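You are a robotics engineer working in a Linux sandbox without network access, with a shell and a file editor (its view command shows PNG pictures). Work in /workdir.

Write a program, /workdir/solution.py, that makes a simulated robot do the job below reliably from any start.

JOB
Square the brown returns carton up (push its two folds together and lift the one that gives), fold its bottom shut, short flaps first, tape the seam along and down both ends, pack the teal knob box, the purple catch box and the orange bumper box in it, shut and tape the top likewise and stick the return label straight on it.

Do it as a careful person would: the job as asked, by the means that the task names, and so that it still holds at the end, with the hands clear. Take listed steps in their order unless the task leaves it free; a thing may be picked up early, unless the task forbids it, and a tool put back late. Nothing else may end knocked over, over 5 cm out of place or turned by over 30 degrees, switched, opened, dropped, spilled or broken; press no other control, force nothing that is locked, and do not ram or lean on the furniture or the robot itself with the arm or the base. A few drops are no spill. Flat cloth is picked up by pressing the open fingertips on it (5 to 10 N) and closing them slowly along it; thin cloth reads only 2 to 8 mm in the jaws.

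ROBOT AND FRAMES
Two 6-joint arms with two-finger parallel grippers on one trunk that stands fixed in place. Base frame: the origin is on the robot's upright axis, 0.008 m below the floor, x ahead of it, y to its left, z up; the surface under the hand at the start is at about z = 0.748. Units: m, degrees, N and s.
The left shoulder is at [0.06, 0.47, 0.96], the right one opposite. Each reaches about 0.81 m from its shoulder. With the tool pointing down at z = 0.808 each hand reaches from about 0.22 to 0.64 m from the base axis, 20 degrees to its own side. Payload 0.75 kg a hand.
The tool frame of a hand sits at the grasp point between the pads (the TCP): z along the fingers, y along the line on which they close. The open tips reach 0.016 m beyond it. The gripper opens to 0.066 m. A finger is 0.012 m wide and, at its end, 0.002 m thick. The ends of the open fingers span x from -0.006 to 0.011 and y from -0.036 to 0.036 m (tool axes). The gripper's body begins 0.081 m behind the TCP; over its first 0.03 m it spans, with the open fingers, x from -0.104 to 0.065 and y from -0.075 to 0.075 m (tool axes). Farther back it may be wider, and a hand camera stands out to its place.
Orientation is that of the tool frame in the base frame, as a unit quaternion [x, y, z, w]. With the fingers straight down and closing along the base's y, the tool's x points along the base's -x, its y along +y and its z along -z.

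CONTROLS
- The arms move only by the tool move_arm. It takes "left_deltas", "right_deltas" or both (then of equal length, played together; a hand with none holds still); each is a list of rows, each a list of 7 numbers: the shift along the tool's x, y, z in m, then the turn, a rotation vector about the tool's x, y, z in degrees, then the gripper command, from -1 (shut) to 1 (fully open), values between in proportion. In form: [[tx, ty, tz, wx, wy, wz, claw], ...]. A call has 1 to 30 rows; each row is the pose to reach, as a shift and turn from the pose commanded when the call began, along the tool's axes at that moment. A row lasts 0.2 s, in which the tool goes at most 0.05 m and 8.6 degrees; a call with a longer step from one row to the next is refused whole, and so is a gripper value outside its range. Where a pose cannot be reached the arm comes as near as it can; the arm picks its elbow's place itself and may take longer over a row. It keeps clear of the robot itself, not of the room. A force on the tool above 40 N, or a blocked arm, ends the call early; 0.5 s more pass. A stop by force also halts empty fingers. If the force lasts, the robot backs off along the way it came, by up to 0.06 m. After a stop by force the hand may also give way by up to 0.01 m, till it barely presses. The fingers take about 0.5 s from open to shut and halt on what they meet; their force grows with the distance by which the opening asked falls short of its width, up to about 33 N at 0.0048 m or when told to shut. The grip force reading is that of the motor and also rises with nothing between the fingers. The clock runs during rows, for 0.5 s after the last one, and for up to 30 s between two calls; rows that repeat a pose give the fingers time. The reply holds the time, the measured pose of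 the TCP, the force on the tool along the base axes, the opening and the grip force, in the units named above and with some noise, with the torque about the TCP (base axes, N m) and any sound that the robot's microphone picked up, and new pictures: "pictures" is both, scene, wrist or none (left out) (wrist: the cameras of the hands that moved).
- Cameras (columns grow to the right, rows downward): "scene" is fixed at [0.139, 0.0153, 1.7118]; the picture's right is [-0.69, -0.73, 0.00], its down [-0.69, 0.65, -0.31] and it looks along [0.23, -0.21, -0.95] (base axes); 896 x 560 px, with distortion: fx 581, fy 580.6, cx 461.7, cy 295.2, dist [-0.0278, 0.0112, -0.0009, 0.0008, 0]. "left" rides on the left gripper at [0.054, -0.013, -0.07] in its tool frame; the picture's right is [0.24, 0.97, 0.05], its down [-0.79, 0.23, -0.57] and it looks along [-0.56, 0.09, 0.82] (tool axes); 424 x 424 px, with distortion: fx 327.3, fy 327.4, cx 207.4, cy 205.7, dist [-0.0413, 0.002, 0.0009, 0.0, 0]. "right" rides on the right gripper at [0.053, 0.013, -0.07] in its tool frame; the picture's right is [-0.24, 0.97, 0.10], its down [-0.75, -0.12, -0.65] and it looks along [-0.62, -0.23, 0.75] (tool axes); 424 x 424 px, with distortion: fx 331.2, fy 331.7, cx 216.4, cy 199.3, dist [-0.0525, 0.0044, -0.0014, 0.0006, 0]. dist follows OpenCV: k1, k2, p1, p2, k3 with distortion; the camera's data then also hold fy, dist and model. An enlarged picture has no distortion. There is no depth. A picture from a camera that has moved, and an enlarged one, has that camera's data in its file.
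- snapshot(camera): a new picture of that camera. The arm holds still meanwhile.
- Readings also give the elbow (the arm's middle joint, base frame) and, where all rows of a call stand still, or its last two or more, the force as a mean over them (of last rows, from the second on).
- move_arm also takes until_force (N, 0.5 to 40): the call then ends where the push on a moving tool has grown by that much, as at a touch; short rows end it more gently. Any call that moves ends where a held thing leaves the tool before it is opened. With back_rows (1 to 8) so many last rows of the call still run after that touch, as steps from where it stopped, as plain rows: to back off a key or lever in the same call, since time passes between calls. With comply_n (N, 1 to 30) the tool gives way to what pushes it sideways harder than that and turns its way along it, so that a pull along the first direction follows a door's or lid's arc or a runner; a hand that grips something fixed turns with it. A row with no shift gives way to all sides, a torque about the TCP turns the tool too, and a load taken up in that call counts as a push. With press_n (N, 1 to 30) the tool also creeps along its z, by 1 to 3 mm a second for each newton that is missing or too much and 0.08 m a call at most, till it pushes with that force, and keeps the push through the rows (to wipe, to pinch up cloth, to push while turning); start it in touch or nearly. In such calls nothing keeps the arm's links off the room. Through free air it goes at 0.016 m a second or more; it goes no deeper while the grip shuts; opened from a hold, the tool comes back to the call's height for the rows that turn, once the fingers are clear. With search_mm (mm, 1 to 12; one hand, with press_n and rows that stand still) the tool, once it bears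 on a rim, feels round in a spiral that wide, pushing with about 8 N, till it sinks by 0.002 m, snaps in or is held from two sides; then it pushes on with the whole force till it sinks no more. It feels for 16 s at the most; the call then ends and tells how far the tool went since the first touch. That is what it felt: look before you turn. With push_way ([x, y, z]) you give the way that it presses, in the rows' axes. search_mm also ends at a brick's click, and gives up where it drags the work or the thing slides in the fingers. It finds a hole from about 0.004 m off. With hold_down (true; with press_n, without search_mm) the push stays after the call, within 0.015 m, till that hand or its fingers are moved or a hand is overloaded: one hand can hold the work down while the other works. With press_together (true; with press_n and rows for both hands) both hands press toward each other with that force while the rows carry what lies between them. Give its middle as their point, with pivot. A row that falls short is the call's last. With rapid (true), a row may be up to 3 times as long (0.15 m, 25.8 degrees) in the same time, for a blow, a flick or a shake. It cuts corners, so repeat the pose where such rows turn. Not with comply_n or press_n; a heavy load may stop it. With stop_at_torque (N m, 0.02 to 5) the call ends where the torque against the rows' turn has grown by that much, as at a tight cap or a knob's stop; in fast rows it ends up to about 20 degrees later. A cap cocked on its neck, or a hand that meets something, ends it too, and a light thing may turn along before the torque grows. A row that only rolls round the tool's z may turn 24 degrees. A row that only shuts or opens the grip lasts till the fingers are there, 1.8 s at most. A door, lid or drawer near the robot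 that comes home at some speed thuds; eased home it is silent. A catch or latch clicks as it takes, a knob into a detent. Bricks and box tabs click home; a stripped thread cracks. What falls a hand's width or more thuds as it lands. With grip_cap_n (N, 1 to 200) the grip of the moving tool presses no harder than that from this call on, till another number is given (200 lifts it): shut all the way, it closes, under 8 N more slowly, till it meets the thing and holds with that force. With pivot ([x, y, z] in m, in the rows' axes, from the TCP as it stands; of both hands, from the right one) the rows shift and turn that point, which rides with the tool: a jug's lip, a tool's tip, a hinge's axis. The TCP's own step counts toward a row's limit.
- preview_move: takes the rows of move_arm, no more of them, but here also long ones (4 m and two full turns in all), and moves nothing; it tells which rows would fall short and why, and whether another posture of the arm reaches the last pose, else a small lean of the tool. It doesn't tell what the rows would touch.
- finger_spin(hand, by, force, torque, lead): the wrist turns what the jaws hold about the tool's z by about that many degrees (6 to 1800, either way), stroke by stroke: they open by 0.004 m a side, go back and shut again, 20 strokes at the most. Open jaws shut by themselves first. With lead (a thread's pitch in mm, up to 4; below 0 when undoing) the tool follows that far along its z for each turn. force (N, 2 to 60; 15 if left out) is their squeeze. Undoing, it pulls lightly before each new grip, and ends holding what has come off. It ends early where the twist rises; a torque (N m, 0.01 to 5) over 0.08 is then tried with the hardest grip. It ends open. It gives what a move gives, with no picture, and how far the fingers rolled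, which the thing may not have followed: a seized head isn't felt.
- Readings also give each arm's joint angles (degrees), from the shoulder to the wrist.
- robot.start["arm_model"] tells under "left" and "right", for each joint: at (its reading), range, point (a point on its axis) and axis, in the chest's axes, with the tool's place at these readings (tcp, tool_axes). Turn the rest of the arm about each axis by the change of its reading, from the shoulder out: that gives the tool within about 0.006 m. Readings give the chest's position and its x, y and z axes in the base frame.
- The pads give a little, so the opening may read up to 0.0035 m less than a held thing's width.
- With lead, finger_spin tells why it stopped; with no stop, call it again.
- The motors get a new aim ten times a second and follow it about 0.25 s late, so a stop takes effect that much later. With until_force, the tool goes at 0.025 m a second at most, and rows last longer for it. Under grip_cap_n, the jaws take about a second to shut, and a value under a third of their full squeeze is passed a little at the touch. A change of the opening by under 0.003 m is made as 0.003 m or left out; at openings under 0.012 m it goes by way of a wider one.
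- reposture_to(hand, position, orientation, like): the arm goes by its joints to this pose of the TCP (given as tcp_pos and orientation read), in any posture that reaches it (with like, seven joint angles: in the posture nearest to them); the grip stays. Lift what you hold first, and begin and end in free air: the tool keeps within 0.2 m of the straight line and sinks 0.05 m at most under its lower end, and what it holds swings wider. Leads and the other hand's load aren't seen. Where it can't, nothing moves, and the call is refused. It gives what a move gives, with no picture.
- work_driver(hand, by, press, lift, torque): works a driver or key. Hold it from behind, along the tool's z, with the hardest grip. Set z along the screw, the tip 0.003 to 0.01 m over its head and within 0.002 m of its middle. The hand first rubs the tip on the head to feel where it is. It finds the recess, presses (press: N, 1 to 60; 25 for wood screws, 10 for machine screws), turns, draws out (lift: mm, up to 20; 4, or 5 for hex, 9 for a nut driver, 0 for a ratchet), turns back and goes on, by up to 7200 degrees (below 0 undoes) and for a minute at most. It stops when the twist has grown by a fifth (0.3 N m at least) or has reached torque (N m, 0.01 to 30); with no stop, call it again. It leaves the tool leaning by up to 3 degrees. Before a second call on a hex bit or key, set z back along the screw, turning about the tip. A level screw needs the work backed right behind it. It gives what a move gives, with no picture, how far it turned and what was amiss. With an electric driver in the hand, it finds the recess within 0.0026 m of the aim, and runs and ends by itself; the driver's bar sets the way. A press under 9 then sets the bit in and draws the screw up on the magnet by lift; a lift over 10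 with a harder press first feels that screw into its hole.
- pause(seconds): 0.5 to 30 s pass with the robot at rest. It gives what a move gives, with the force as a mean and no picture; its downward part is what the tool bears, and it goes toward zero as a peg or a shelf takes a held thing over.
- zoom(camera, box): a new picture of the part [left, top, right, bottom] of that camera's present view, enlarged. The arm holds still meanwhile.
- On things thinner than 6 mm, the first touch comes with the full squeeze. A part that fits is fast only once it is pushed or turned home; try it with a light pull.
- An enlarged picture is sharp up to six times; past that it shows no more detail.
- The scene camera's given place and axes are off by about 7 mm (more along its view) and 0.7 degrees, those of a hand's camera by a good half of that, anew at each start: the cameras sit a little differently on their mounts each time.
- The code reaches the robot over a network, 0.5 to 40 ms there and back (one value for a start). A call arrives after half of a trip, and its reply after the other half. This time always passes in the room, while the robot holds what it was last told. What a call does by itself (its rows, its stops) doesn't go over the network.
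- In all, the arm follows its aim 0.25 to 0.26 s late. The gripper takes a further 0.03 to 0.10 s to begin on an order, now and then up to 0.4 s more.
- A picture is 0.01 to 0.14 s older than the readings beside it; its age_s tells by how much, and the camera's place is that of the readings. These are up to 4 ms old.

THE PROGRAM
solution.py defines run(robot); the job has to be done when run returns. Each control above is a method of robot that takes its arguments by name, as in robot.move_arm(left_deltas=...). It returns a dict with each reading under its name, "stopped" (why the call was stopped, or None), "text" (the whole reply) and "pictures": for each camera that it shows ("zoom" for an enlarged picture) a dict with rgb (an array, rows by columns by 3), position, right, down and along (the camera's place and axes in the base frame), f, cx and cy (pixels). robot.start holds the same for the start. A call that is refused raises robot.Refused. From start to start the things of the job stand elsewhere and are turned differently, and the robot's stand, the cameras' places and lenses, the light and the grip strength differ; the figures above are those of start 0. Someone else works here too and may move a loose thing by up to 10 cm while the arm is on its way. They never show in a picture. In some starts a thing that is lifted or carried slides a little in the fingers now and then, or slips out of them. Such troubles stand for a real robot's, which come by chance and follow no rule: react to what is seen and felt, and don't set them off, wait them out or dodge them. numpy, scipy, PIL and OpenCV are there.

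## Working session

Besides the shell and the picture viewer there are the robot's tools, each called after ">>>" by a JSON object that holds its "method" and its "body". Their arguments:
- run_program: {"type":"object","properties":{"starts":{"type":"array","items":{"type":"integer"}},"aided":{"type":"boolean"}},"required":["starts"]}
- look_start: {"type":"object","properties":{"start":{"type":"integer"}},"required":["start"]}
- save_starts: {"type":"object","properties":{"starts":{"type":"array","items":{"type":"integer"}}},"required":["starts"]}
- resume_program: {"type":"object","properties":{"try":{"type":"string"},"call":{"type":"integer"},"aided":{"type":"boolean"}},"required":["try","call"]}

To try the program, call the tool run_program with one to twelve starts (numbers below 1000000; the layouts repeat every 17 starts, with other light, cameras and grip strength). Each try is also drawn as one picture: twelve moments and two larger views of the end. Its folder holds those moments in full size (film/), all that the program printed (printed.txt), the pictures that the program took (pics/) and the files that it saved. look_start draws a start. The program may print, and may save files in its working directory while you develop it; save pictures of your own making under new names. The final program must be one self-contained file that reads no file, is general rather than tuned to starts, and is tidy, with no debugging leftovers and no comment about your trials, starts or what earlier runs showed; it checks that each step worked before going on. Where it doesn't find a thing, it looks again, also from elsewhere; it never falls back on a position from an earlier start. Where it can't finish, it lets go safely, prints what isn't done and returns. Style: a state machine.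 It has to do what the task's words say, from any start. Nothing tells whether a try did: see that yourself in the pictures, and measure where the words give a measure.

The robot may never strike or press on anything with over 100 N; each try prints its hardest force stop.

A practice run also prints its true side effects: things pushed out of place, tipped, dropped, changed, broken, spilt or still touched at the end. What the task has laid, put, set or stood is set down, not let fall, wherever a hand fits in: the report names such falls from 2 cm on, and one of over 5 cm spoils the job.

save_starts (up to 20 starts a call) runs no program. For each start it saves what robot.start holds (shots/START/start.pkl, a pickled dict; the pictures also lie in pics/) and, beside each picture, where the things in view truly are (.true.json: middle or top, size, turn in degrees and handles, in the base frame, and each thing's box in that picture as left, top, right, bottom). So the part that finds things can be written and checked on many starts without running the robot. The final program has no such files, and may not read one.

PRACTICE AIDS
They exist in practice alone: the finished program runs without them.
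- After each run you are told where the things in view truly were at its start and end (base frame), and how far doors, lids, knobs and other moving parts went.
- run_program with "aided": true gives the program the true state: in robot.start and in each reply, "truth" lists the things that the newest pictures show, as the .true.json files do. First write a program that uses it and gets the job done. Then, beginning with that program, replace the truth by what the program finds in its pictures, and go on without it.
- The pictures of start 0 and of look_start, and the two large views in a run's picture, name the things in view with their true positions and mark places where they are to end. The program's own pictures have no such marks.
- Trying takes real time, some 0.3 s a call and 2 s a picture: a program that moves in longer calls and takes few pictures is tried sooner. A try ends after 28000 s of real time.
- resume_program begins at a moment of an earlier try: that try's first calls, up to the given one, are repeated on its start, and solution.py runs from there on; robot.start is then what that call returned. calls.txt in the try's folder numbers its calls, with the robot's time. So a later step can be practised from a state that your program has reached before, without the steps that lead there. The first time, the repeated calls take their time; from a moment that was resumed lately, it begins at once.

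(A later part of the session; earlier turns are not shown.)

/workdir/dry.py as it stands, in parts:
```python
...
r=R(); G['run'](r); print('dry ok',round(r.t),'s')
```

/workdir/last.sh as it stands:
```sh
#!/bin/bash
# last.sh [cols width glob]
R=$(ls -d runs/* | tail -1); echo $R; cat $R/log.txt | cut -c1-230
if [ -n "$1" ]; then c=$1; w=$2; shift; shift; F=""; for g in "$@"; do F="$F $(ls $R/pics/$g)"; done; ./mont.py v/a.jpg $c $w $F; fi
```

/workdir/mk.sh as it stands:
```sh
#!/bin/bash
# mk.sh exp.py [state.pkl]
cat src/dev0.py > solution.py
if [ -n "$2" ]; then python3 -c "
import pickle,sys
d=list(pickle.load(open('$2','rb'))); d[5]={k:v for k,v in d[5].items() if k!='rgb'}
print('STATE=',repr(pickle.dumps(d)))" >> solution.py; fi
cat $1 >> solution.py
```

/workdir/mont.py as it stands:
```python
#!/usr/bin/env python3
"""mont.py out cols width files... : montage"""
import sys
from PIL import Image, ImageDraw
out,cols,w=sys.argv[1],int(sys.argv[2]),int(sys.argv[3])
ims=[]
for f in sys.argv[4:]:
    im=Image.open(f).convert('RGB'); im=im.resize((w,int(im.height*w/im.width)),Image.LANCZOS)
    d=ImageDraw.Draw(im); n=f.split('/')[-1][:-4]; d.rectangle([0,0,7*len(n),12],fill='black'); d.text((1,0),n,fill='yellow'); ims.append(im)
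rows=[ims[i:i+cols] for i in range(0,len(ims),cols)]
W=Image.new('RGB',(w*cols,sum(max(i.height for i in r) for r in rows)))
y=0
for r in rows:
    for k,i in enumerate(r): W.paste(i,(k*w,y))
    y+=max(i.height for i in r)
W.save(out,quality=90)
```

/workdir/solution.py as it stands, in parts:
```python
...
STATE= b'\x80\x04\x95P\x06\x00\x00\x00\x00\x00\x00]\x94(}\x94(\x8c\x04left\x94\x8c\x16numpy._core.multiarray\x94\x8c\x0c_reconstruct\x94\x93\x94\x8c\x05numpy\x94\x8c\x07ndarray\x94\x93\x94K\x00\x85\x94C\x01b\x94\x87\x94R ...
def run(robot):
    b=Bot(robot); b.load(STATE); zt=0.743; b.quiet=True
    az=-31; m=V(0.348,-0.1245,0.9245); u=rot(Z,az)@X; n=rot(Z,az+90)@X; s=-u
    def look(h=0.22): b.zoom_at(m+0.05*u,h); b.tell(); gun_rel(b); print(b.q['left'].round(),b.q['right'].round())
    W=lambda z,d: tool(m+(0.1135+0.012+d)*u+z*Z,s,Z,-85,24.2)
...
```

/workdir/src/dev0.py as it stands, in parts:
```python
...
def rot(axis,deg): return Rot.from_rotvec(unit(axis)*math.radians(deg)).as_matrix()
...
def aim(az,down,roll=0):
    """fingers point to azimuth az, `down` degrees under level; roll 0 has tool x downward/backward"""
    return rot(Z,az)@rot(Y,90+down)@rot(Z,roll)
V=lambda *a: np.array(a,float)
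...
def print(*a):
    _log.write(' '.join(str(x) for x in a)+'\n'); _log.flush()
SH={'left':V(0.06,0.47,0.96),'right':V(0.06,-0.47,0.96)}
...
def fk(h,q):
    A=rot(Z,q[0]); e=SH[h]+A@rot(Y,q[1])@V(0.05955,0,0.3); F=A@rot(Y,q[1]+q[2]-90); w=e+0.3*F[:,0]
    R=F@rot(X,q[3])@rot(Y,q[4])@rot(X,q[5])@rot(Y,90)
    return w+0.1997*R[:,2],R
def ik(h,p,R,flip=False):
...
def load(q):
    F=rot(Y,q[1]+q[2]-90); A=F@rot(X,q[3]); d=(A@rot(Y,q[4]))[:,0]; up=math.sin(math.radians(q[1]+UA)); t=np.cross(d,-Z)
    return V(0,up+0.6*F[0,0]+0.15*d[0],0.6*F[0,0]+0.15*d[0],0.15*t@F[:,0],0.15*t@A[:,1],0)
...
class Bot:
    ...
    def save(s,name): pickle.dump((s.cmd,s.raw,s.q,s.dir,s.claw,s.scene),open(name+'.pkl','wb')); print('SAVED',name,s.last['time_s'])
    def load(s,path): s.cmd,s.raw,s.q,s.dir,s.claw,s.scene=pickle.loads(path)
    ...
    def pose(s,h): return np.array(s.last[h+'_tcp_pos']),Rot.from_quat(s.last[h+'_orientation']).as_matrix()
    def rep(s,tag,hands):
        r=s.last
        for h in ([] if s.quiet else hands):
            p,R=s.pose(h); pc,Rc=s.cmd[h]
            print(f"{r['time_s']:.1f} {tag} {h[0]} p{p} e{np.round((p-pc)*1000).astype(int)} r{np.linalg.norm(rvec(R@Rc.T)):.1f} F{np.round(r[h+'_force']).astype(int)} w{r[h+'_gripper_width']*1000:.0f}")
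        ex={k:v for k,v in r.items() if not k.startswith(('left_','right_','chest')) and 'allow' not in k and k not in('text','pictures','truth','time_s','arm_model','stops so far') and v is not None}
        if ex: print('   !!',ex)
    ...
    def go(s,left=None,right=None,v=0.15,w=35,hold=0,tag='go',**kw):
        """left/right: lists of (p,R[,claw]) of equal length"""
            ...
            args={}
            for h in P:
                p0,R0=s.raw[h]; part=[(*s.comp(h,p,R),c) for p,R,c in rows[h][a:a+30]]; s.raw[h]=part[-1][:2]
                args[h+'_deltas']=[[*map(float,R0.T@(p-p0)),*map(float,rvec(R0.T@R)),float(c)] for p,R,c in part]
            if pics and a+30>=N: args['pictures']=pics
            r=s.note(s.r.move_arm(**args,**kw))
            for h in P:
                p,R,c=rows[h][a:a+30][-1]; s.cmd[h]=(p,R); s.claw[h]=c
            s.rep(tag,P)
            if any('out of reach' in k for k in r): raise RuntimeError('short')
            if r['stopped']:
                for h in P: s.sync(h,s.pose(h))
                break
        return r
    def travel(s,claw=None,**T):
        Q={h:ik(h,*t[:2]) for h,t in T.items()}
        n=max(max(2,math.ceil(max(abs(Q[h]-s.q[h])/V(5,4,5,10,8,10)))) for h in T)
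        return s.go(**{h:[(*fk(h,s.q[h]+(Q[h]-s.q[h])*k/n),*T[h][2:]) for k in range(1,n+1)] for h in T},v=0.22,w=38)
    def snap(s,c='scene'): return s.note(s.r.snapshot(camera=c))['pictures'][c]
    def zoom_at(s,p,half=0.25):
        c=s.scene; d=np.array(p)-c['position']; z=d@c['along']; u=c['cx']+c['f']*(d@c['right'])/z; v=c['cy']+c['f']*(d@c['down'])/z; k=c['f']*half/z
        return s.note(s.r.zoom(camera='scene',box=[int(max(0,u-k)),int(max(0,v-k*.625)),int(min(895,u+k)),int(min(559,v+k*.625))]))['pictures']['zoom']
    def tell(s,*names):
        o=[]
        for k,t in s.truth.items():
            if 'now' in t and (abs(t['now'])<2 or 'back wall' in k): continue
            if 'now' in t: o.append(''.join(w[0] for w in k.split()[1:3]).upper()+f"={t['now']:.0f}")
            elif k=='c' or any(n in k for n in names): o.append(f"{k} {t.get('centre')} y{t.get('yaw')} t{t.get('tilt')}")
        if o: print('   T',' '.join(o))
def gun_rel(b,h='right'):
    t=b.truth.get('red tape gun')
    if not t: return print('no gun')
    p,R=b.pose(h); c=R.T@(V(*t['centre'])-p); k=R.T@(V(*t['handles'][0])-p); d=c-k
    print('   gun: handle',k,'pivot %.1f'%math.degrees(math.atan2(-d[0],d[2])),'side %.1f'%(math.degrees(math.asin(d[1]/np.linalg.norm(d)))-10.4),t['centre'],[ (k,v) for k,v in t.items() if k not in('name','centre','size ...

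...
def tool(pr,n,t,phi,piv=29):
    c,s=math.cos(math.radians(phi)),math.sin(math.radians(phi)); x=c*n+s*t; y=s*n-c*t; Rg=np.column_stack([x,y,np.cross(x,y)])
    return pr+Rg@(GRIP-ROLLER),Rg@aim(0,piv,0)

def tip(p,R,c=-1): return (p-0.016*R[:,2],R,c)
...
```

View /workdir/v/a.jpg

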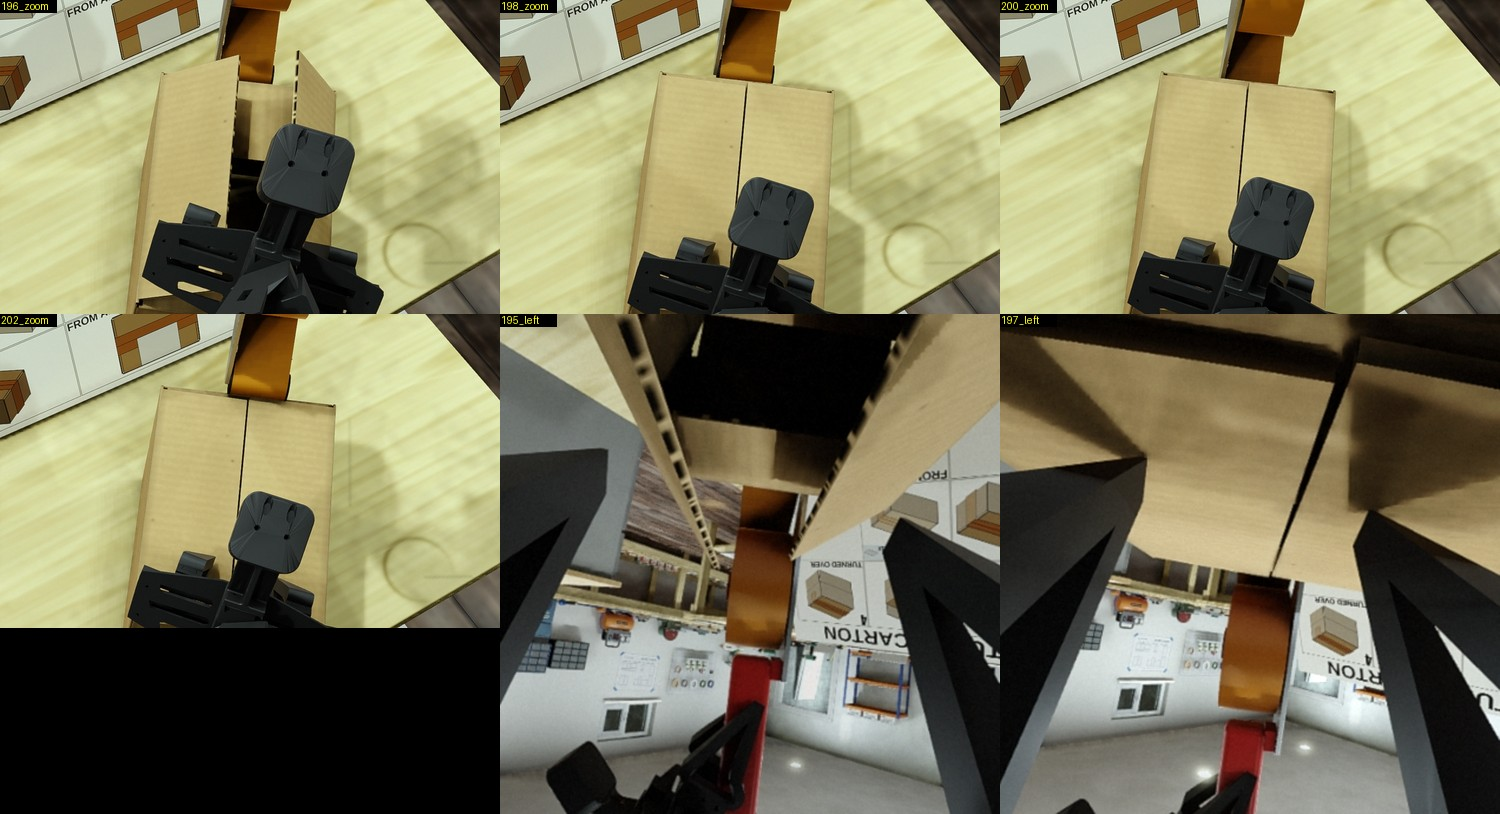

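```bash
cd /workdir
cat > exp/e23.py <<'EOF'
def run(robot):
    b=Bot(robot); b.load(STATE); zt=0.743
    az=-31; m=V(0.348,-0.1245,0.923); u=rot(Z,az)@X; n=rot(Z,az+90)@X; s=-u
    def look(h=0.22): b.zoom_at(m+0.05*u,h); b.tell(); gun_rel(b); print(b.q['right'].round())
    def C(a):
        N=math.cos(math.radians(a))*u+math.sin(math.radians(a))*Z
        return tool(m+0.1135*u+0.012*N-0.02*(N@u)*u-0.012*N[2]*Z,s,Z,-85,24.2)
    T=lambda d,ph,dz=-0.012: tool(m+d*u+(0.012+dz)*Z,-Z,s,ph,24.2)
    b.go(right=[C(a) for a in (0,30,60,90)],v=0.03,hold=1); look()
    b.go(right=T(0.06,-15),v=0.03,hold=1); look()
    b.go(right=T(0.03,-15),v=0.03,hold=1); look(); b.save('s1'); b.snap('left'); b.snap()
EOF
./mk.sh exp/e23.py runs/037_start2/s2.pkl && ./dry.py; grep '^\[' /tmp/dry/log.txt
```

```text
dry ok 8 s
[ 25.  20.  51.  17.  91. 150.]
[ 50.   3.  75. -10.  75. 168.]
[ 55.   3.  76. -12.  76. 173.]
```

>>> {"method": "resume_program", "body": {"try": "runs/037_start2", "call": 155, "aided": true}}

```text
start 2: the program ran to its end; ended at 361 s after 8 calls; force stops 0; side effects: w carton back bottom is still touched; w carton front bottom is still touched; w tape gun is still touched; picture: runs/038_start2/film.png
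truly, at the start (base frame, m): brown returns carton middle [0.443, 0.002, 0.745], turned -88.0 degrees; teal knob box middle [0.247, 0.131, 0.761], turned -127.0 degrees; brown returns carton inside top [0.398, 0.0, 0.822], turned -88.0 degrees; purple catch box middle [0.381, 0.179, 0.76], turned -142.0 degrees; orange bumper box middle [0.232, 0.265, 0.758], turned 21.0 degrees; return label middle [0.503, 0.23, 0.818], turned -66.0 degrees; door panel middle [0.395, 0.372, 0.758], turned 7.0 degrees; brown returns carton back bottom flap middle [0.359, -0.151, 0.754], turned to 0.0 degrees (shut 90.0, open 0.0); label feeder middle [0.527, 0.24, 0.781], turned -66.0 degrees; press-in hinge middle [0.521, 0.408, 0.779], turned -41.0 degrees; brown returns carton front bottom flap middle [0.354, -0.001, 0.745], turned to 0.0 degrees (shut 90.0, open 0.0); brown returns carton back wall middle [0.448, -0.148, 0.754], turned to 178.0 degrees (shut 90.0, open 0.0); brown returns carton left bottom flap middle [0.357, 0.034, 0.752], turned to 0.0 degrees (shut 90.0, open 0.0); door panel middle [0.252, 0.357, 0.758], turned 10.0 degrees; plain stile middle [0.342, 0.469, 0.753], turned -172.0 degrees; brown returns carton left wall middle [0.441, 0.037, 0.752], turned to 2.0 degrees (shut 90.0, open 0.0)
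truly, at the end (base frame, m): brown returns carton middle [0.31, -0.19, 0.869], turned -32.0 degrees; teal knob box middle [0.247, 0.131, 0.761], turned -127.0 degrees; brown returns carton inside top [0.351, -0.125, 0.914], turned -32.0 degrees; purple catch box middle [0.344, 0.28, 0.76], turned -180.0 degrees; orange bumper box middle [0.232, 0.265, 0.758], turned 21.0 degrees; return label middle [0.503, 0.23, 0.818], turned -66.0 degrees; brown returns carton left bottom flap middle [0.287, -0.084, 0.915], turned to 92.4 degrees (shut 90.0, open 0.0); brown returns carton left wall middle [0.254, -0.064, 0.869], turned to 91.4 degrees (shut 90.0, open 0.0); brown returns carton front bottom flap middle [0.33, -0.158, 0.92], turned to 90.4 degrees (shut 90.0, open 0.0); brown returns carton back bottom flap middle [0.368, -0.09, 0.92], turned to 90.4 degrees (shut 90.0, open 0.0); red tape gun middle [0.387, -0.152, 1.083], turned -35.0 degrees; brown returns carton back wall middle [0.388, -0.057, 0.87], turned to 88.6 degrees (shut 90.0, open 0.0); brown returns carton right bottom flap middle [0.411, -0.164, 0.915], turned to 91.8 degrees (shut 90.0, open 0.0); brown returns carton left top flap middle [0.255, -0.064, 0.785], turned to -0.0 degrees (shut 90.0, open 0.0); brown returns carton back top flap middle [0.389, -0.057, 0.781], turned to -0.4 degrees (shut 90.0, open 0.0); brown returns carton right wall middle [0.444, -0.183, 0.869], turned to 91.4 degrees (shut 90.0, open 0.0)
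truly, parts that move: brown returns carton back bottom flap turns from 90 (shut) to 0 (open) degrees: 0 at the start, 0 to 90.4 on the way, 90.4 at the end; brown returns carton front bottom flap turns from 90 (shut) to 0 (open) degrees: 0 at the start, 0 to 90.4 on the way, 90.4 at the end; brown returns carton back wall turns from 90 (shut) to 0 (open) degrees: 178 at the start, 88.6 to 178 on the way, 88.6 at the end; brown returns carton left bottom flap turns from 90 (shut) to 0 (open) degrees: 0 at the start, 0 to 92.4 on the way, 92.4 at the end; brown returns carton left wall turns from 90 (shut) to 0 (open) degrees: 2 at the start, 2 to 91.4 on the way, 91.4 at the end; brown returns carton right bottom flap turns from 90 (shut) to 0 (open) degrees: 91.8 at the start, 91.8 to 91.8 on the way, 91.8 at the end; brown returns carton back top flap turns from 90 (shut) to 0 (open) degrees: 0.2 at the start, -0.4 to 0.8 on the way, -0.4 at the end; brown returns carton right top flap turns from 90 (shut) to 0 (open) degrees: 1.4 at the start, 1.4 to 1.4 on the way, 1.4 at the end
```

```bash
cd /workdir && ./last.sh 3 500 '*zoom.png' '*left.png' '*scene.png'; tail -4 $(ls -d runs/*|tail -1)/calls.txt
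```

```text
runs/038_start2
354.4 go r p[ 0.492 -0.209  1.14 ] e[ 0 -2  4] r0.6 F[-13  -5 -11] w22
   T c [0.311, -0.189, 0.869] y-32.0 t90 LB=92 LW=91 FB=90 BB=90 RB=92 FT=8
   gun: handle [ 0.009 -0.    -0.02 ] pivot 26.4 side 1.3 [0.501, -0.218, 1.066] [] []
[ 25.  20.  51.  17.  91. 150.]
359.6 go r p[ 0.381 -0.142  1.148] e[-1 -2  7] r1.4 F[6 7 2] w22
   !! {'heard': 'rip, rip'}
   T c [0.31, -0.19, 0.869] y-32.0 t90 LB=92 LW=91 FB=90 BB=90 RB=92 FT=8
   gun: handle [ 0.01   0.001 -0.02 ] pivot 26.3 side 0.9 [0.412, -0.163, 1.083] [] []
[ 50.   3.  75. -10.  75. 168.]
361.3 go r p[ 0.355 -0.13   1.147] e[ 0 -5  7] r0.8 F[ 2  1 -2] w22
   !! {'heard': 'rip'}
   T c [0.31, -0.19, 0.869] y-32.0 t90 LB=92 LW=91 FB=90 BB=90 RB=92 FT=8
   gun: handle [ 0.009  0.001 -0.019] pivot 26.0 side 1.2 [0.387, -0.152, 1.083] [] []
[ 55.   3.  76. -12.  76. 173.]
SAVED s1 361.3
160 361.3 s move_arm
161 361.3 s zoom
162 361.4 s snapshot
163 361.4 s snapshot
```

View /workdir/v/a.jpg

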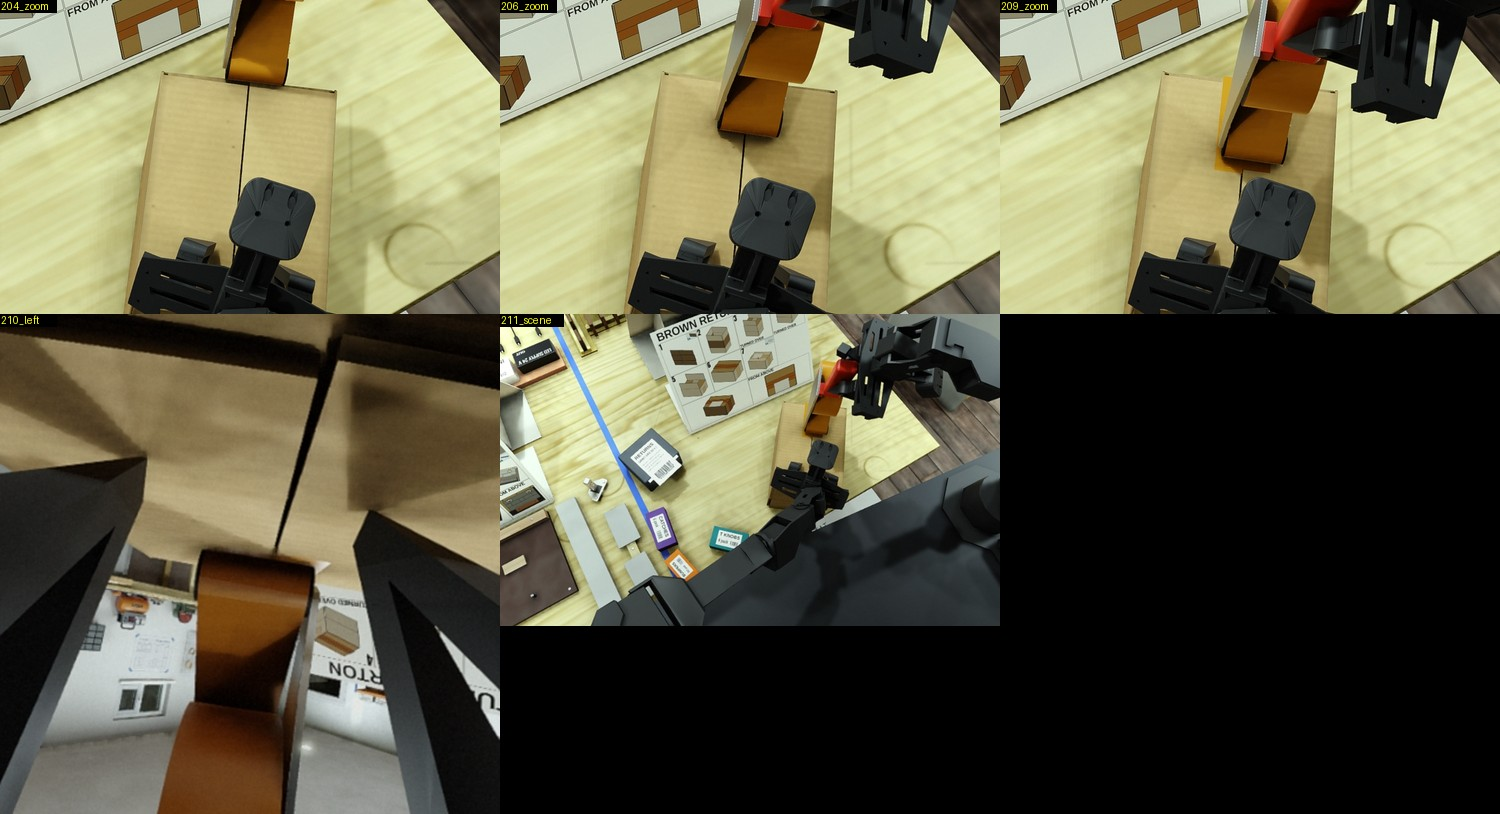

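```bash
cd /workdir
cat > exp/e24.py <<'EOF'
def run(robot):
    b=Bot(robot); b.load(STATE); zt=0.743
    az=-32; m=V(0.3495,-0.1235,0.923); u=rot(Z,az)@X; n=rot(Z,az+90)@X; s=-u
    def look(h=0.22): b.zoom_at(m,h); b.tell(); print(b.q['left'].round(),b.q['right'].round())
    T=lambda d,ph,dz=-0.012: tool(m+d*u+(0.012+dz)*Z+0.003*n,-Z,s,ph,25.5)
    p,R=b.cmd['left']; b.go(left=[(p+0.04*Z,R),(p+0.09*Z+0.03*s,R)],v=0.05); look()
    RL=aim(-100,25,0); h=m+0.058*n
    b.go(left=[(p+0.09*Z+0.03*s+0.1*n,R),tip(h+0.06*Z+0.02*n,RL,0)]); look()
    b.go(left=[tip(h+0.02*Z,RL,0),tip(h-0.015*Z,RL,0)],v=0.05,hold=1)
    for d,ph in ((0,-20),(-0.03,-30),(-0.06,-40),(-0.09,-50),(-0.11,-58)):
        b.go(right=T(d,ph),v=0.04,hold=1); look()
    b.save('s1'); gun_rel(b)
    for d,dz in ((-0.122,-0.02),(-0.115,-0.035),(-0.1,-0.045),(-0.1,-0.07)):
        b.go(right=T(d,-58,dz),v=0.03,hold=2); look()
    b.save('s2'); gun_rel(b)
EOF
./mk.sh exp/e24.py runs/038_start2/s1.pkl && ./dry.py; grep '^\[' /tmp/dry/log.txt
```

```text
WARN call 3 left [-55.  13. 100. -45.  18.  50.] 32
[-78.  20.  85.  37.  42. -56.] [ 55.   3.  76. -12.  76. 173.]
[-43.  33.  77. -73.  53.  97.] [ 55.   3.  76. -12.  76. 173.]Traceback (most recent call last):
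  File "/workdir/./dry.py", line 33, in <module>
    r=R(); G['run'](r); print('dry ok',round(r.t),'s')
           ~~~~~~~~^^^
  File "/workdir/solution.py", line 158, in run
    b.go(right=T(d,ph),v=0.04,hold=1); look()
    ~~~~^^^^^^^^^^^^^^^^^^^^^^^^^^^^^
  File "/workdir/solution.py", line 101, in go
    p0,R0=s.raw[h]; part=[(*s.comp(h,p,R),c) for p,R,c in rows[h][a:a+30]]; s.raw[h]=part[-1][:2]
                            ~~~~~~^^^^^^^
  File "/workdir/solution.py", line 53, in comp
    if (q<LO).any() or (q>HI).any(): raise RuntimeError(f'LIMIT {h} {q}')
                                     ^^^^^^^^^^^^^^^^^^^^^^^^^^^^^^^^^^^^
RuntimeError: LIMIT right [ 57.377   2.346  76.792 -14.802  75.545 175.526]
```

```bash
cd /tmp/dry && cat > /tmp/t1.py <<'EOF'
exec(open('/workdir/src/dev0.py').read()); import builtins; print=builtins.print
for az,c in ((-32,(0.35,-0.125)),(-15,(0.35,-0.18)),(0,(0.35,-0.2)),(-60,(0.35,-0.2)),(-90,(0.35,-0.2)),(90,(0.35,-0.2)),(60,(0.35,-0.2)),(120,(0.35,-0.2))):
    m=V(*c,0.923); u=rot(Z,az)@X; s=-u; print(az,c)
    for d,z,ph in ((0.125,-0.05,0),(0.115,0.012,0),(0,0.012,-20),(-0.11,0.012,-55),(-0.125,-0.05,-55),(-0.125,-0.05,-80)):
        q=ik('right',*tool(m+d*u+z*Z,-Z,s,ph,26)); print('  ',d,ph,None if q is None else q.round())
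EOF
python3 /tmp/t1.py; python3 -c "
import pickle; s=pickle.load(open('/workdir/shots/2/start.pkl','rb')); print([j['range'] for j in s['arm_model']['right']['joints']] if 'joints' in s['arm_model']['right'] else s['arm_model']['right'].keys())"
```

```text
-32 (0.35, -0.125)
   0.125 0 [ 26.  13.  71.  14.  74. 147.]
   0.115 0 [ 28.  15.  56.  13.  86. 151.]
   0 -20 [  64.    2.   76.  -21.   77. -178.]
   -0.11 -55 [ 102.   31.   59.  -58.  102. -156.]
   -0.125 -55 [ 103.   34.   65.  -57.   98. -148.]
   -0.125 -80 [ 109.   59.   49.  -73.  110. -153.]
-15 (0.35, -0.18)
   0.125 0 [ 22.  20.  61.  21.  83. 127.]
   0.115 0 [ 22.  22.  45.  20.  96. 133.]
   0 -20 [ 54. -12.  92.  -8.  69. 156.]
   -0.11 -55 [ 113.   -2.  106.  -58.   89. -148.]
   -0.125 -55 [ 115.    4.  111.  -58.   84. -137.]
   -0.125 -80 [ 123.   29.  107.  -68.   98. -126.]
0 (0.35, -0.2)
   0.125 0 [ 22.  28.  48.  24.  93. 116.]
   0.115 0 [ 23.  36.  21.  25. 110. 125.]
   0 -20 [ 45. -17.  97.   6.  69. 130.]
   -0.11 -55 [ 124.  -24.  127.  -59.   86. -150.]
   -0.125 -55 [ 127.  -18.  135.  -60.   81. -137.]
   -0.125 -80 [ 140.   15.  135.  -65.   94. -113.]
-60 (0.35, -0.2)
   0.125 0 [ 17.  -9.  99.   6.  65. 166.]
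   0.115 0 [ 19.  -8.  86.   5.  77. 169.]
   0 -20 [  62.    1.   78.  -30.   88. -155.]
   -0.11 -55 None
   -0.125 -55 None
   -0.125 -80 None
-90 (0.35, -0.2)
   0.125 0 [  28.  -24.  112.  -13.   69. -149.]
   0.115 0 [  30.  -21.   98.  -13.   81. -150.]
   0 -20 [  61.   16.   58.  -34.  107. -134.]
   -0.11 -55 None
   -0.125 -55 None
   -0.125 -80 None
90 (0.35, -0.2)
   0.125 0 None
   0.115 0 None
   0 -20 [ 24.  12.  63.  32. 119.  31.]
   -0.11 -55 [-21.   9.  92.  40. 124. -26.]
   -0.125 -55 [-23.  14.  98.  35. 117. -35.]
   -0.125 -80 [-32.  35.  97.  37. 122. -58.]
60 (0.35, -0.2)
   0.125 0 None
   0.115 0 None
   0 -20 [ 24.  -3.  82.  33. 100.  55.]
   -0.11 -55 [-40. -28. 130.  46. 116. -17.]
   -0.125 -55 [-44. -23. 139.  40. 109. -31.]
   -0.125 -80 [-63.  10. 145.  31. 103. -72.]
120 (0.35, -0.2)
   0.125 0 None
   0.115 0 None
   0 -20 [ 28.  29.  36.  27. 139.  10.]
   -0.11 -55 None
   -0.125 -55 [ -6.  59.  18.  46. 152. -18.]
   -0.125 -80 None
dict_keys(['at', 'range', 'point', 'axis', 'slides', 'tcp', 'tool_axes'])
```

```bash
cd /workdir && cat > exp/e24.py <<'EOF'
def run(robot):
    b=Bot(robot); b.load(STATE); zt=0.743
    az=-32; m=V(0.3495,-0.1235,0.923); u=rot(Z,az)@X; n=rot(Z,az+90)@X; s=-u
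    def look(h=0.22): b.zoom_at(m,h); b.tell(); print(b.q['left'].round(),b.q['right'].round())
    T=lambda d,ph,dz=-0.012: tool(m+d*u+(0.012+dz)*Z+0.003*n,-Z,s,ph,25.5)
    p,R=b.cmd['left']; b.go(left=[(p+0.04*Z,R),(p+0.09*Z+0.03*s,R)],v=0.05); look()
    RL=aim(-100,25,0); h=m+0.058*n
    b.travel(left=tip(h+0.09*Z+0.04*n,RL,0))
    b.go(left=[tip(h+0.02*Z,RL,0),tip(h-0.015*Z,RL,0)],v=0.05,hold=1)
    for d,ph in ((0.01,-10),(-0.01,-5),(-0.03,0),(-0.06,5),(-0.09,12),(-0.11,15)):
        b.go(right=T(d,ph),v=0.04,hold=1); look()
    b.save('s1'); gun_rel(b)
    b.go(right=T(-0.11,15,0.04),v=0.04,hold=1); look()
    b.go(right=(T(-0.11,15,0.04)[0]-0.13*n,None),v=0.08,hold=1); look()
    b.save('s2')
EOF
./mk.sh exp/e24.py runs/038_start2/s1.pkl && ./dry.py; grep '^\[' /tmp/dry/log.txt
```

```text
dry ok 20 s
[-78.  20.  85.  37.  42. -56.] [ 55.   3.  76. -12.  76. 173.]
[-45.  40.  80. -82.  49. 109.] [ 52.   3.  75.  -7.  76. 172.]
[-45.  40.  80. -82.  49. 109.] [ 50.   4.  74.  -1.  77. 171.]
[-45.  40.  80. -82.  49. 109.] [ 48.   4.  74.   4.  77. 170.]
[-45.  40.  80. -82.  49. 109.] [ 47.   4.  75.   9.  77. 170.]
[-45.  40.  80. -82.  49. 109.] [ 45.   4.  76.  17.  77. 169.]
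[-45.  40.  80. -82.  49. 109.] [ 45.   4.  78.  20.  76. 169.]
[-45.  40.  80. -82.  49. 109.] [ 45.   7.  64.  19.  87. 173.]
[-45.  40.  80. -82.  49. 109.] [ 38. -18.  91.  22.  86. 166.]
```

>>> {"method": "resume_program", "body": {"try": "runs/038_start2", "call": 160, "aided": true}}

```text
start 2: the program ran to its end; ended at 382 s after 20 calls; force stops 0; side effects: w carton back bottom is still touched; w tape gun is still touched; picture: runs/039_start2/film.png
truly, at the start (base frame, m): brown returns carton middle [0.443, 0.002, 0.745], turned -88.0 degrees; teal knob box middle [0.247, 0.131, 0.761], turned -127.0 degrees; brown returns carton inside top [0.398, 0.0, 0.822], turned -88.0 degrees; purple catch box middle [0.381, 0.179, 0.76], turned -142.0 degrees; orange bumper box middle [0.232, 0.265, 0.758], turned 21.0 degrees; return label middle [0.503, 0.23, 0.818], turned -66.0 degrees; door panel middle [0.395, 0.372, 0.758], turned 7.0 degrees; brown returns carton back bottom flap middle [0.359, -0.151, 0.754], turned to 0.0 degrees (shut 90.0, open 0.0); label feeder middle [0.527, 0.24, 0.781], turned -66.0 degrees; press-in hinge middle [0.521, 0.408, 0.779], turned -41.0 degrees; brown returns carton front bottom flap middle [0.354, -0.001, 0.745], turned to 0.0 degrees (shut 90.0, open 0.0); brown returns carton back wall middle [0.448, -0.148, 0.754], turned to 178.0 degrees (shut 90.0, open 0.0); brown returns carton left bottom flap middle [0.357, 0.034, 0.752], turned to 0.0 degrees (shut 90.0, open 0.0); door panel middle [0.252, 0.357, 0.758], turned 10.0 degrees; plain stile middle [0.342, 0.469, 0.753], turned -172.0 degrees; brown returns carton left wall middle [0.441, 0.037, 0.752], turned to 2.0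 degrees (shut 90.0, open 0.0)
truly, at the end (base frame, m): brown returns carton middle [0.31, -0.19, 0.869], turned -32.0 degrees; teal knob box middle [0.247, 0.131, 0.761], turned -127.0 degrees; brown returns carton inside top [0.351, -0.125, 0.914], turned -32.0 degrees; purple catch box middle [0.344, 0.28, 0.76], turned -180.0 degrees; orange bumper box middle [0.232, 0.265, 0.758], turned 21.0 degrees; return label middle [0.503, 0.23, 0.818], turned -66.0 degrees; brown returns carton back bottom flap middle [0.368, -0.09, 0.92], turned to 90.4 degrees (shut 90.0, open 0.0); brown returns carton back wall middle [0.388, -0.058, 0.87], turned to 88.6 degrees (shut 90.0, open 0.0); brown returns carton left bottom flap middle [0.287, -0.084, 0.915], turned to 92.5 degrees (shut 90.0, open 0.0); red tape gun middle [0.263, -0.222, 1.101], turned 149.0 degrees; brown returns carton right bottom flap middle [0.411, -0.164, 0.915], turned to 91.8 degrees (shut 90.0, open 0.0); brown returns carton front bottom flap middle [0.33, -0.158, 0.92], turned to 90.4 degrees (shut 90.0, open 0.0); brown returns carton left wall middle [0.254, -0.065, 0.869], turned to 91.4 degrees (shut 90.0, open 0.0); brown returns carton right wall middle [0.444, -0.183, 0.869], turned to 91.4 degrees (shut 90.0, open 0.0); brown returns carton back top flap middle [0.389, -0.057, 0.781], turned to -0.5 degrees (shut 90.0, open 0.0); brown returns carton left top flap middle [0.254, -0.064, 0.785], turned to -0.0 degrees (shut 90.0, open 0.0)
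truly, parts that move: brown returns carton back bottom flap turns from 90 (shut) to 0 (open) degrees: 0 at the start, 0 to 90.4 on the way, 90.4 at the end; brown returns carton front bottom flap turns from 90 (shut) to 0 (open) degrees: 0 at the start, 0 to 90.4 on the way, 90.4 at the end; brown returns carton back wall turns from 90 (shut) to 0 (open) degrees: 178 at the start, 88.6 to 178 on the way, 88.6 at the end; brown returns carton left bottom flap turns from 90 (shut) to 0 (open) degrees: 0 at the start, 0 to 92.5 on the way, 92.5 at the end; brown returns carton left wall turns from 90 (shut) to 0 (open) degrees: 2 at the start, 2 to 91.4 on the way, 91.4 at the end; brown returns carton right bottom flap turns from 90 (shut) to 0 (open) degrees: 91.8 at the start, 91.8 to 91.8 on the way, 91.8 at the end; brown returns carton left top flap turns from 90 (shut) to 0 (open) degrees: -0 at the start, -0 to -0 on the way, -0 at the end; brown returns carton back top flap turns from 90 (shut) to 0 (open) degrees: 0.1 at the start, -0.5 to 0.1 on the way, -0.5 at the end
```

```bash
cd /workdir && ./last.sh 3 500 '*zoom.png' | grep -v '^\['; tail -4 $(ls -d runs/*|tail -1)/calls.txt
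```

```text
runs/039_start2
363.8 go l p[ 0.256 -0.065  1.001] e[ 1  0 -2] r0.7 F[  3 -12  -1] w50
   T c [0.31, -0.19, 0.869] y-32.0 t90 LB=92 LW=91 BB=90 FB=90 RB=92 RW=91
367.6 go l p[ 0.406 -0.028  1.017] e[ 2 -2 -3] r0.4 F[-8  8  0] w33
370.9 go l p[ 0.386 -0.068  0.939] e[ 3 -7 24] r3.6 F[ 2 -1 17] w33
371.9 go r p[ 0.358 -0.123  1.149] e[ 0 -2  8] r0.7 F[-5 -7 -6] w22
   T c [0.31, -0.19, 0.869] y-32.0 t90 BB=90 LB=92 RB=92 FB=90 LW=91 RW=91
372.8 go r p[ 0.358 -0.122  1.149] e[ 1 -1  8] r1.0 F[-6 -7 -7] w22
   T c [0.31, -0.19, 0.869] y-32.0 t90 BB=90 LB=92 RB=92 FB=90 LW=91 RW=91
373.9 go r p[ 0.356 -0.122  1.148] e[ 0 -1  9] r1.0 F[-2 -1 -4] w22
   T c [0.31, -0.19, 0.869] y-32.0 t90 BB=90 LB=92 RB=92 FB=90 LW=91 RW=91
375.0 go r p[ 0.348 -0.116  1.143] e[ 2 -1  8] r1.3 F[ 5  5 10] w22
   !! {'heard': 'snap, rip'}
   T c [0.31, -0.19, 0.869] y-32.0 t90 BB=90 LB=92 RB=92 FB=90 LW=91 RW=91
376.2 go r p[ 0.344 -0.114  1.135] e[ 1 -2  7] r1.3 F[2 2 4] w22
   !! {'heard': 'rip'}
   T c [0.31, -0.19, 0.869] y-32.0 t90 BB=90 LB=92 RB=92 FB=90 LW=91 RW=91
377.3 go r p[ 0.337 -0.108  1.129] e[ 2 -1  7] r1.6 F[7 6 6] w22
   T c [0.31, -0.19, 0.869] y-32.0 t90 BB=90 LB=92 RB=92 FB=90 LW=91 RW=91
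SAVED s1 377.3
   gun: handle [ 0.009  0.002 -0.019] pivot 26.5 side -0.4 [0.335, -0.107, 1.055] [] []
379.5 go r p[ 0.334 -0.111  1.18 ] e[-1 -4  5] r0.5 F[ -7  -7 -13] w22
   T c [0.31, -0.19, 0.869] y-32.0 t90 BB=90 LB=92 RB=92 FB=90 LW=91 RW=91
382.1 go r p[ 0.265 -0.222  1.175] e[-1 -5  0] r0.5 F[6 6 1] w22
   !! {'heard': 'snap'}
   T c [0.31, -0.19, 0.869] y-32.0 t90 BB=90 LB=92 RB=92 FB=90 LW=91 RW=91
SAVED s2 382.1
177 379.5 s move_arm
178 379.5 s zoom
179 382.1 s move_arm
180 382.1 s zoom
```

View /workdir/v/a.jpg

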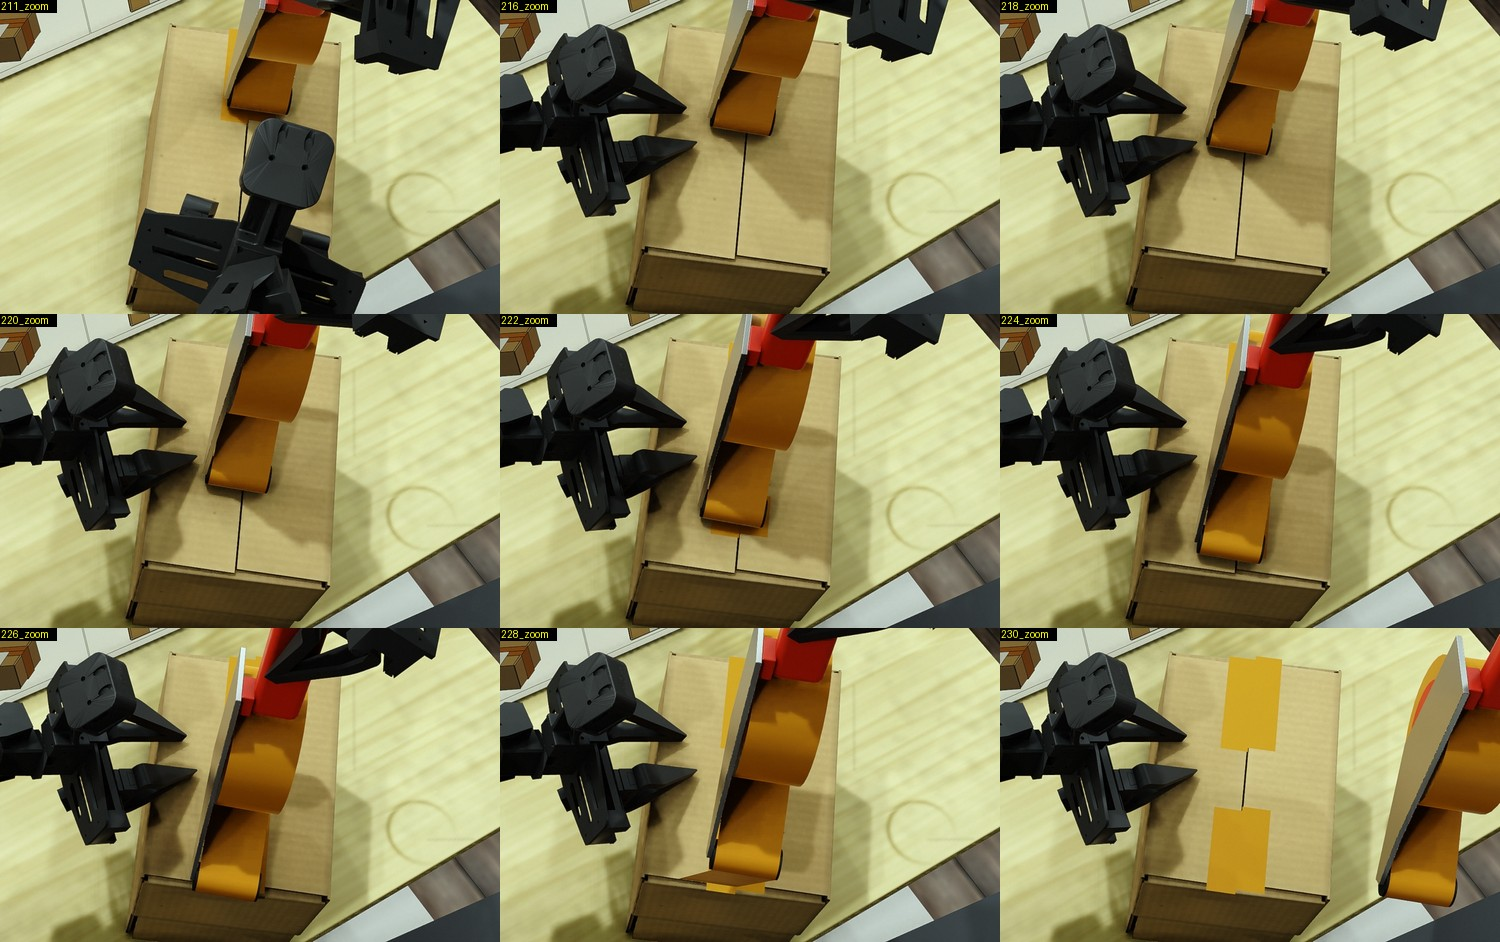

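```bash
cd /workdir
python3 - <<'EOF'
s=open('src/dev0.py').read()
s=s.replace("            s.rep(tag,P)\n","""            s.rep(tag,P)
            with open('joints.txt','a') as f:
                for h in P: f.write(json.dumps([h,list(ik(h,*s.raw[h],s.q[h][4]<0)),list(ik(h,*s.pose(h),s.q[h][4]<0)),list(r[h+'_force']),list(r[h+'_moment'])])+'\\n')
""")
s+='''
KP=V(43,265,227,78,37,10.4)
def axes(h,q):
    A=rot(Z,q[0]); e=SH[h]+A@rot(Y,q[1])@V(0.05955,0,0.3); F=A@rot(Y,q[1]+q[2]-90); w=e+0.3*F[:,0]; G=F@rot(X,q[3])
    return np.array([Z,A[:,1],A[:,1],F[:,0],G[:,1],(G@rot(Y,q[4]))[:,0]]),np.array([SH[h],SH[h],e,w,w,w])
def push(h,pose,at,F):
    q=ik(h,*pose[:2]); a,o=axes(h,q)
    return (*fk(h,q+np.degrees(np.cross(a,at-o)@F/KP)),*pose[2:])
'''
open('src/dev0.py','w').write(s)
EOF
cat > exp/e25.py <<'EOF'
def run(robot):
    b=Bot(robot); b.load(STATE); zt=0.743
    az=-32; m=V(0.3495,-0.1235,0.923); u=rot(Z,az)@X; n=rot(Z,az+90)@X; s=-u
    def look(h=0.22): b.zoom_at(m,h); b.tell(); gun_rel(b); print(b.q['left'].round(),b.q['right'].round())
    def G(d,z,lean,F=0*Z,side=0):
        at=m+d*u+z*Z+side*n; return push('right',tool(at,-Z,s,-lean,26.4),at,F)
    b.quiet=True
    b.go(right=[G(0.13,0.04,0,side=-0.13),G(0.15,-0.04,0,side=-0.12),G(0.15,-0.05,-2)]); b.quiet=False
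    for F in (2,4,6,8):
        print('F',F); b.go(right=G(0.1255,-0.05,-2,F*s),v=0.04,hold=3); b.go(right=G(0.1255,-0.02,-2,F*s),v=0.03,hold=1)
        if 'heard' in b.last: break
        b.quiet=True; b.go(right=[G(0.14,-0.02,-2),G(0.14,-0.05,-2)]); b.quiet=False
    look(); b.go(right=G(0.1255,0,-2,F*s),v=0.03,hold=1)
    b.go(right=[G(0.1255,0.0,-2),G(0.12,0.018,3),G(0.105,0.016,8),G(0.1,0.012,8,-6*Z)],v=0.04)
    b.go(right=G(0.04,0.012,8,-6*Z),v=0.04); b.go(right=G(-0.03,0.012,-3,-6*Z),v=0.04); look()
    b.go(right=[G(-0.03,0.05,-3),G(-0.03,0.05,-3,side=-0.15)]); look(); b.save('s1')
EOF
./mk.sh exp/e25.py runs/039_start2/s2.pkl && ./dry.py; grep '^\[' /tmp/dry/log.txt
```

```text
dry ok 38 s
[-45.  40.  80. -82.  49. 109.] [ 23.  16.  67.  17.  76. 145.]
[-45.  40.  80. -82.  49. 109.] [ 45.   5.  73.   8.  80. 167.]
[-45.  40.  80. -82.  49. 109.] [ 36. -21.  91.  12.  87. 160.]
```

>>> {"method": "resume_program", "body": {"try": "runs/039_start2", "call": 179, "aided": true}}

```text
start 2: the program ran to its end; ended at 406 s after 14 calls; force stops 0; side effects: w carton back bottom is still touched; w tape gun is still touched; picture: runs/040_start2/film.png
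truly, at the start (base frame, m): brown returns carton middle [0.443, 0.002, 0.745], turned -88.0 degrees; teal knob box middle [0.247, 0.131, 0.761], turned -127.0 degrees; brown returns carton inside top [0.398, 0.0, 0.822], turned -88.0 degrees; purple catch box middle [0.381, 0.179, 0.76], turned -142.0 degrees; orange bumper box middle [0.232, 0.265, 0.758], turned 21.0 degrees; return label middle [0.503, 0.23, 0.818], turned -66.0 degrees; door panel middle [0.395, 0.372, 0.758], turned 7.0 degrees; brown returns carton back bottom flap middle [0.359, -0.151, 0.754], turned to 0.0 degrees (shut 90.0, open 0.0); label feeder middle [0.527, 0.24, 0.781], turned -66.0 degrees; press-in hinge middle [0.521, 0.408, 0.779], turned -41.0 degrees; brown returns carton front bottom flap middle [0.354, -0.001, 0.745], turned to 0.0 degrees (shut 90.0, open 0.0); brown returns carton back wall middle [0.448, -0.148, 0.754], turned to 178.0 degrees (shut 90.0, open 0.0); brown returns carton left bottom flap middle [0.357, 0.034, 0.752], turned to 0.0 degrees (shut 90.0, open 0.0); door panel middle [0.252, 0.357, 0.758], turned 10.0 degrees; plain stile middle [0.342, 0.469, 0.753], turned -172.0 degrees; brown returns carton left wall middle [0.441, 0.037, 0.752], turned to 2.0 degrees (shut 90.0, open 0.0)
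truly, at the end (base frame, m): brown returns carton middle [0.31, -0.19, 0.869], turned -32.0 degrees; teal knob box middle [0.247, 0.131, 0.761], turned -127.0 degrees; brown returns carton inside top [0.351, -0.125, 0.914], turned -32.0 degrees; purple catch box middle [0.344, 0.28, 0.76], turned -180.0 degrees; orange bumper box middle [0.232, 0.265, 0.758], turned 21.0 degrees; return label middle [0.503, 0.23, 0.818], turned -66.0 degrees; brown returns carton back bottom flap middle [0.368, -0.09, 0.92], turned to 90.4 degrees (shut 90.0, open 0.0); brown returns carton back wall middle [0.388, -0.057, 0.87], turned to 88.6 degrees (shut 90.0, open 0.0); brown returns carton left bottom flap middle [0.287, -0.084, 0.915], turned to 92.5 degrees (shut 90.0, open 0.0); red tape gun middle [0.296, -0.268, 1.114], turned 132.0 degrees; brown returns carton right bottom flap middle [0.411, -0.163, 0.915], turned to 91.8 degrees (shut 90.0, open 0.0); brown returns carton front bottom flap middle [0.33, -0.157, 0.92], turned to 90.3 degrees (shut 90.0, open 0.0); brown returns carton left wall middle [0.254, -0.064, 0.869], turned to 91.4 degrees (shut 90.0, open 0.0); brown returns carton right wall middle [0.444, -0.183, 0.869], turned to 91.4 degrees (shut 90.0, open 0.0); brown returns carton back top flap middle [0.389, -0.057, 0.781], turned to -0.4 degrees (shut 90.0, open 0.0); brown returns carton left top flap middle [0.254, -0.064, 0.785], turned to -0.0 degrees (shut 90.0, open 0.0)
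truly, parts that move: brown returns carton back bottom flap turns from 90 (shut) to 0 (open) degrees: 0 at the start, 0 to 90.4 on the way, 90.4 at the end; brown returns carton front bottom flap turns from 90 (shut) to 0 (open) degrees: 0 at the start, 0 to 90.4 on the way, 90.3 at the end; brown returns carton back wall turns from 90 (shut) to 0 (open) degrees: 178 at the start, 88.6 to 178 on the way, 88.6 at the end; brown returns carton left bottom flap turns from 90 (shut) to 0 (open) degrees: 0 at the start, 0 to 92.5 on the way, 92.5 at the end; brown returns carton left wall turns from 90 (shut) to 0 (open) degrees: 2 at the start, 2 to 91.4 on the way, 91.4 at the end; brown returns carton right bottom flap turns from 90 (shut) to 0 (open) degrees: 91.8 at the start, 91.8 to 91.8 on the way, 91.8 at the end; brown returns carton left top flap turns from 90 (shut) to 0 (open) degrees: -0 at the start, -0 to -0 on the way, -0 at the end; brown returns carton back top flap turns from 90 (shut) to 0 (open) degrees: -0.4 at the start, -0.5 to -0.4 on the way, -0.4 at the end
```

```bash
cd /workdir && ./last.sh 3 500 '*zoom.png' | grep -v '^\['; tail -3 $(ls -d runs/*|tail -1)/calls.txt
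```

```text
runs/040_start2
F 2
387.7 go r p[ 0.491 -0.211  1.09 ] e[  7 -11   3] r1.3 F[17  5  1] w22
389.6 go r p[ 0.49  -0.21   1.121] e[  5 -10   4] r1.5 F[ -8  -6 -12] w22
F 4
392.7 go r p[ 0.486 -0.204  1.089] e[ 10 -13   4] r1.8 F[18  4  1] w22
   !! {'heard': 'rip'}
394.6 go r p[ 0.485 -0.204  1.121] e[  9 -13   5] r1.6 F[ -8  -8 -12] w22
   !! {'heard': 'rip'}
   T c [0.31, -0.19, 0.869] y-32.0 t90 BB=90 LB=92 RB=92 FB=90 LW=91 RW=91
   gun: handle [ 0.009 -0.001 -0.018] pivot 26.7 side 3.4 [0.5, -0.214, 1.047] [] []
396.2 go r p[ 0.481 -0.201  1.141] e[  5 -10   6] r1.4 F[-9 -7 -9] w22
   !! {'heard': 'rip'}
399.9 go r p[ 0.436 -0.179  1.151] e[-2 -2  7] r1.3 F[11  8  5] w22
402.3 go r p[ 0.387 -0.147  1.151] e[ 0 -2  7] r0.9 F[7 7 1] w22
403.6 go r p[ 0.362 -0.133  1.147] e[-2 -2  7] r1.0 F[5 6 1] w22
   !! {'heard': 'snap, rip'}
   T c [0.31, -0.19, 0.869] y-32.0 t90 BB=90 LB=92 RB=92 FB=90 LW=91 RW=91
   gun: handle [ 0.008  0.001 -0.018] pivot 26.2 side 0.8 [0.374, -0.142, 1.073] [] []
405.5 go r p[ 0.284 -0.26   1.188] e[-1 -3  1] r0.7 F[5 5 1] w22
   !! {'heard': 'rip, snap'}
   T c [0.31, -0.19, 0.869] y-32.0 t90 BB=90 LB=92 RB=92 FB=90 LW=91 RW=91
   gun: handle [ 0.008  0.001 -0.018] pivot 26.4 side 0.5 [0.296, -0.268, 1.114] [] []
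SAVED s1 405.5
191 403.6 s zoom
192 405.5 s move_arm
193 405.6 s zoom
```

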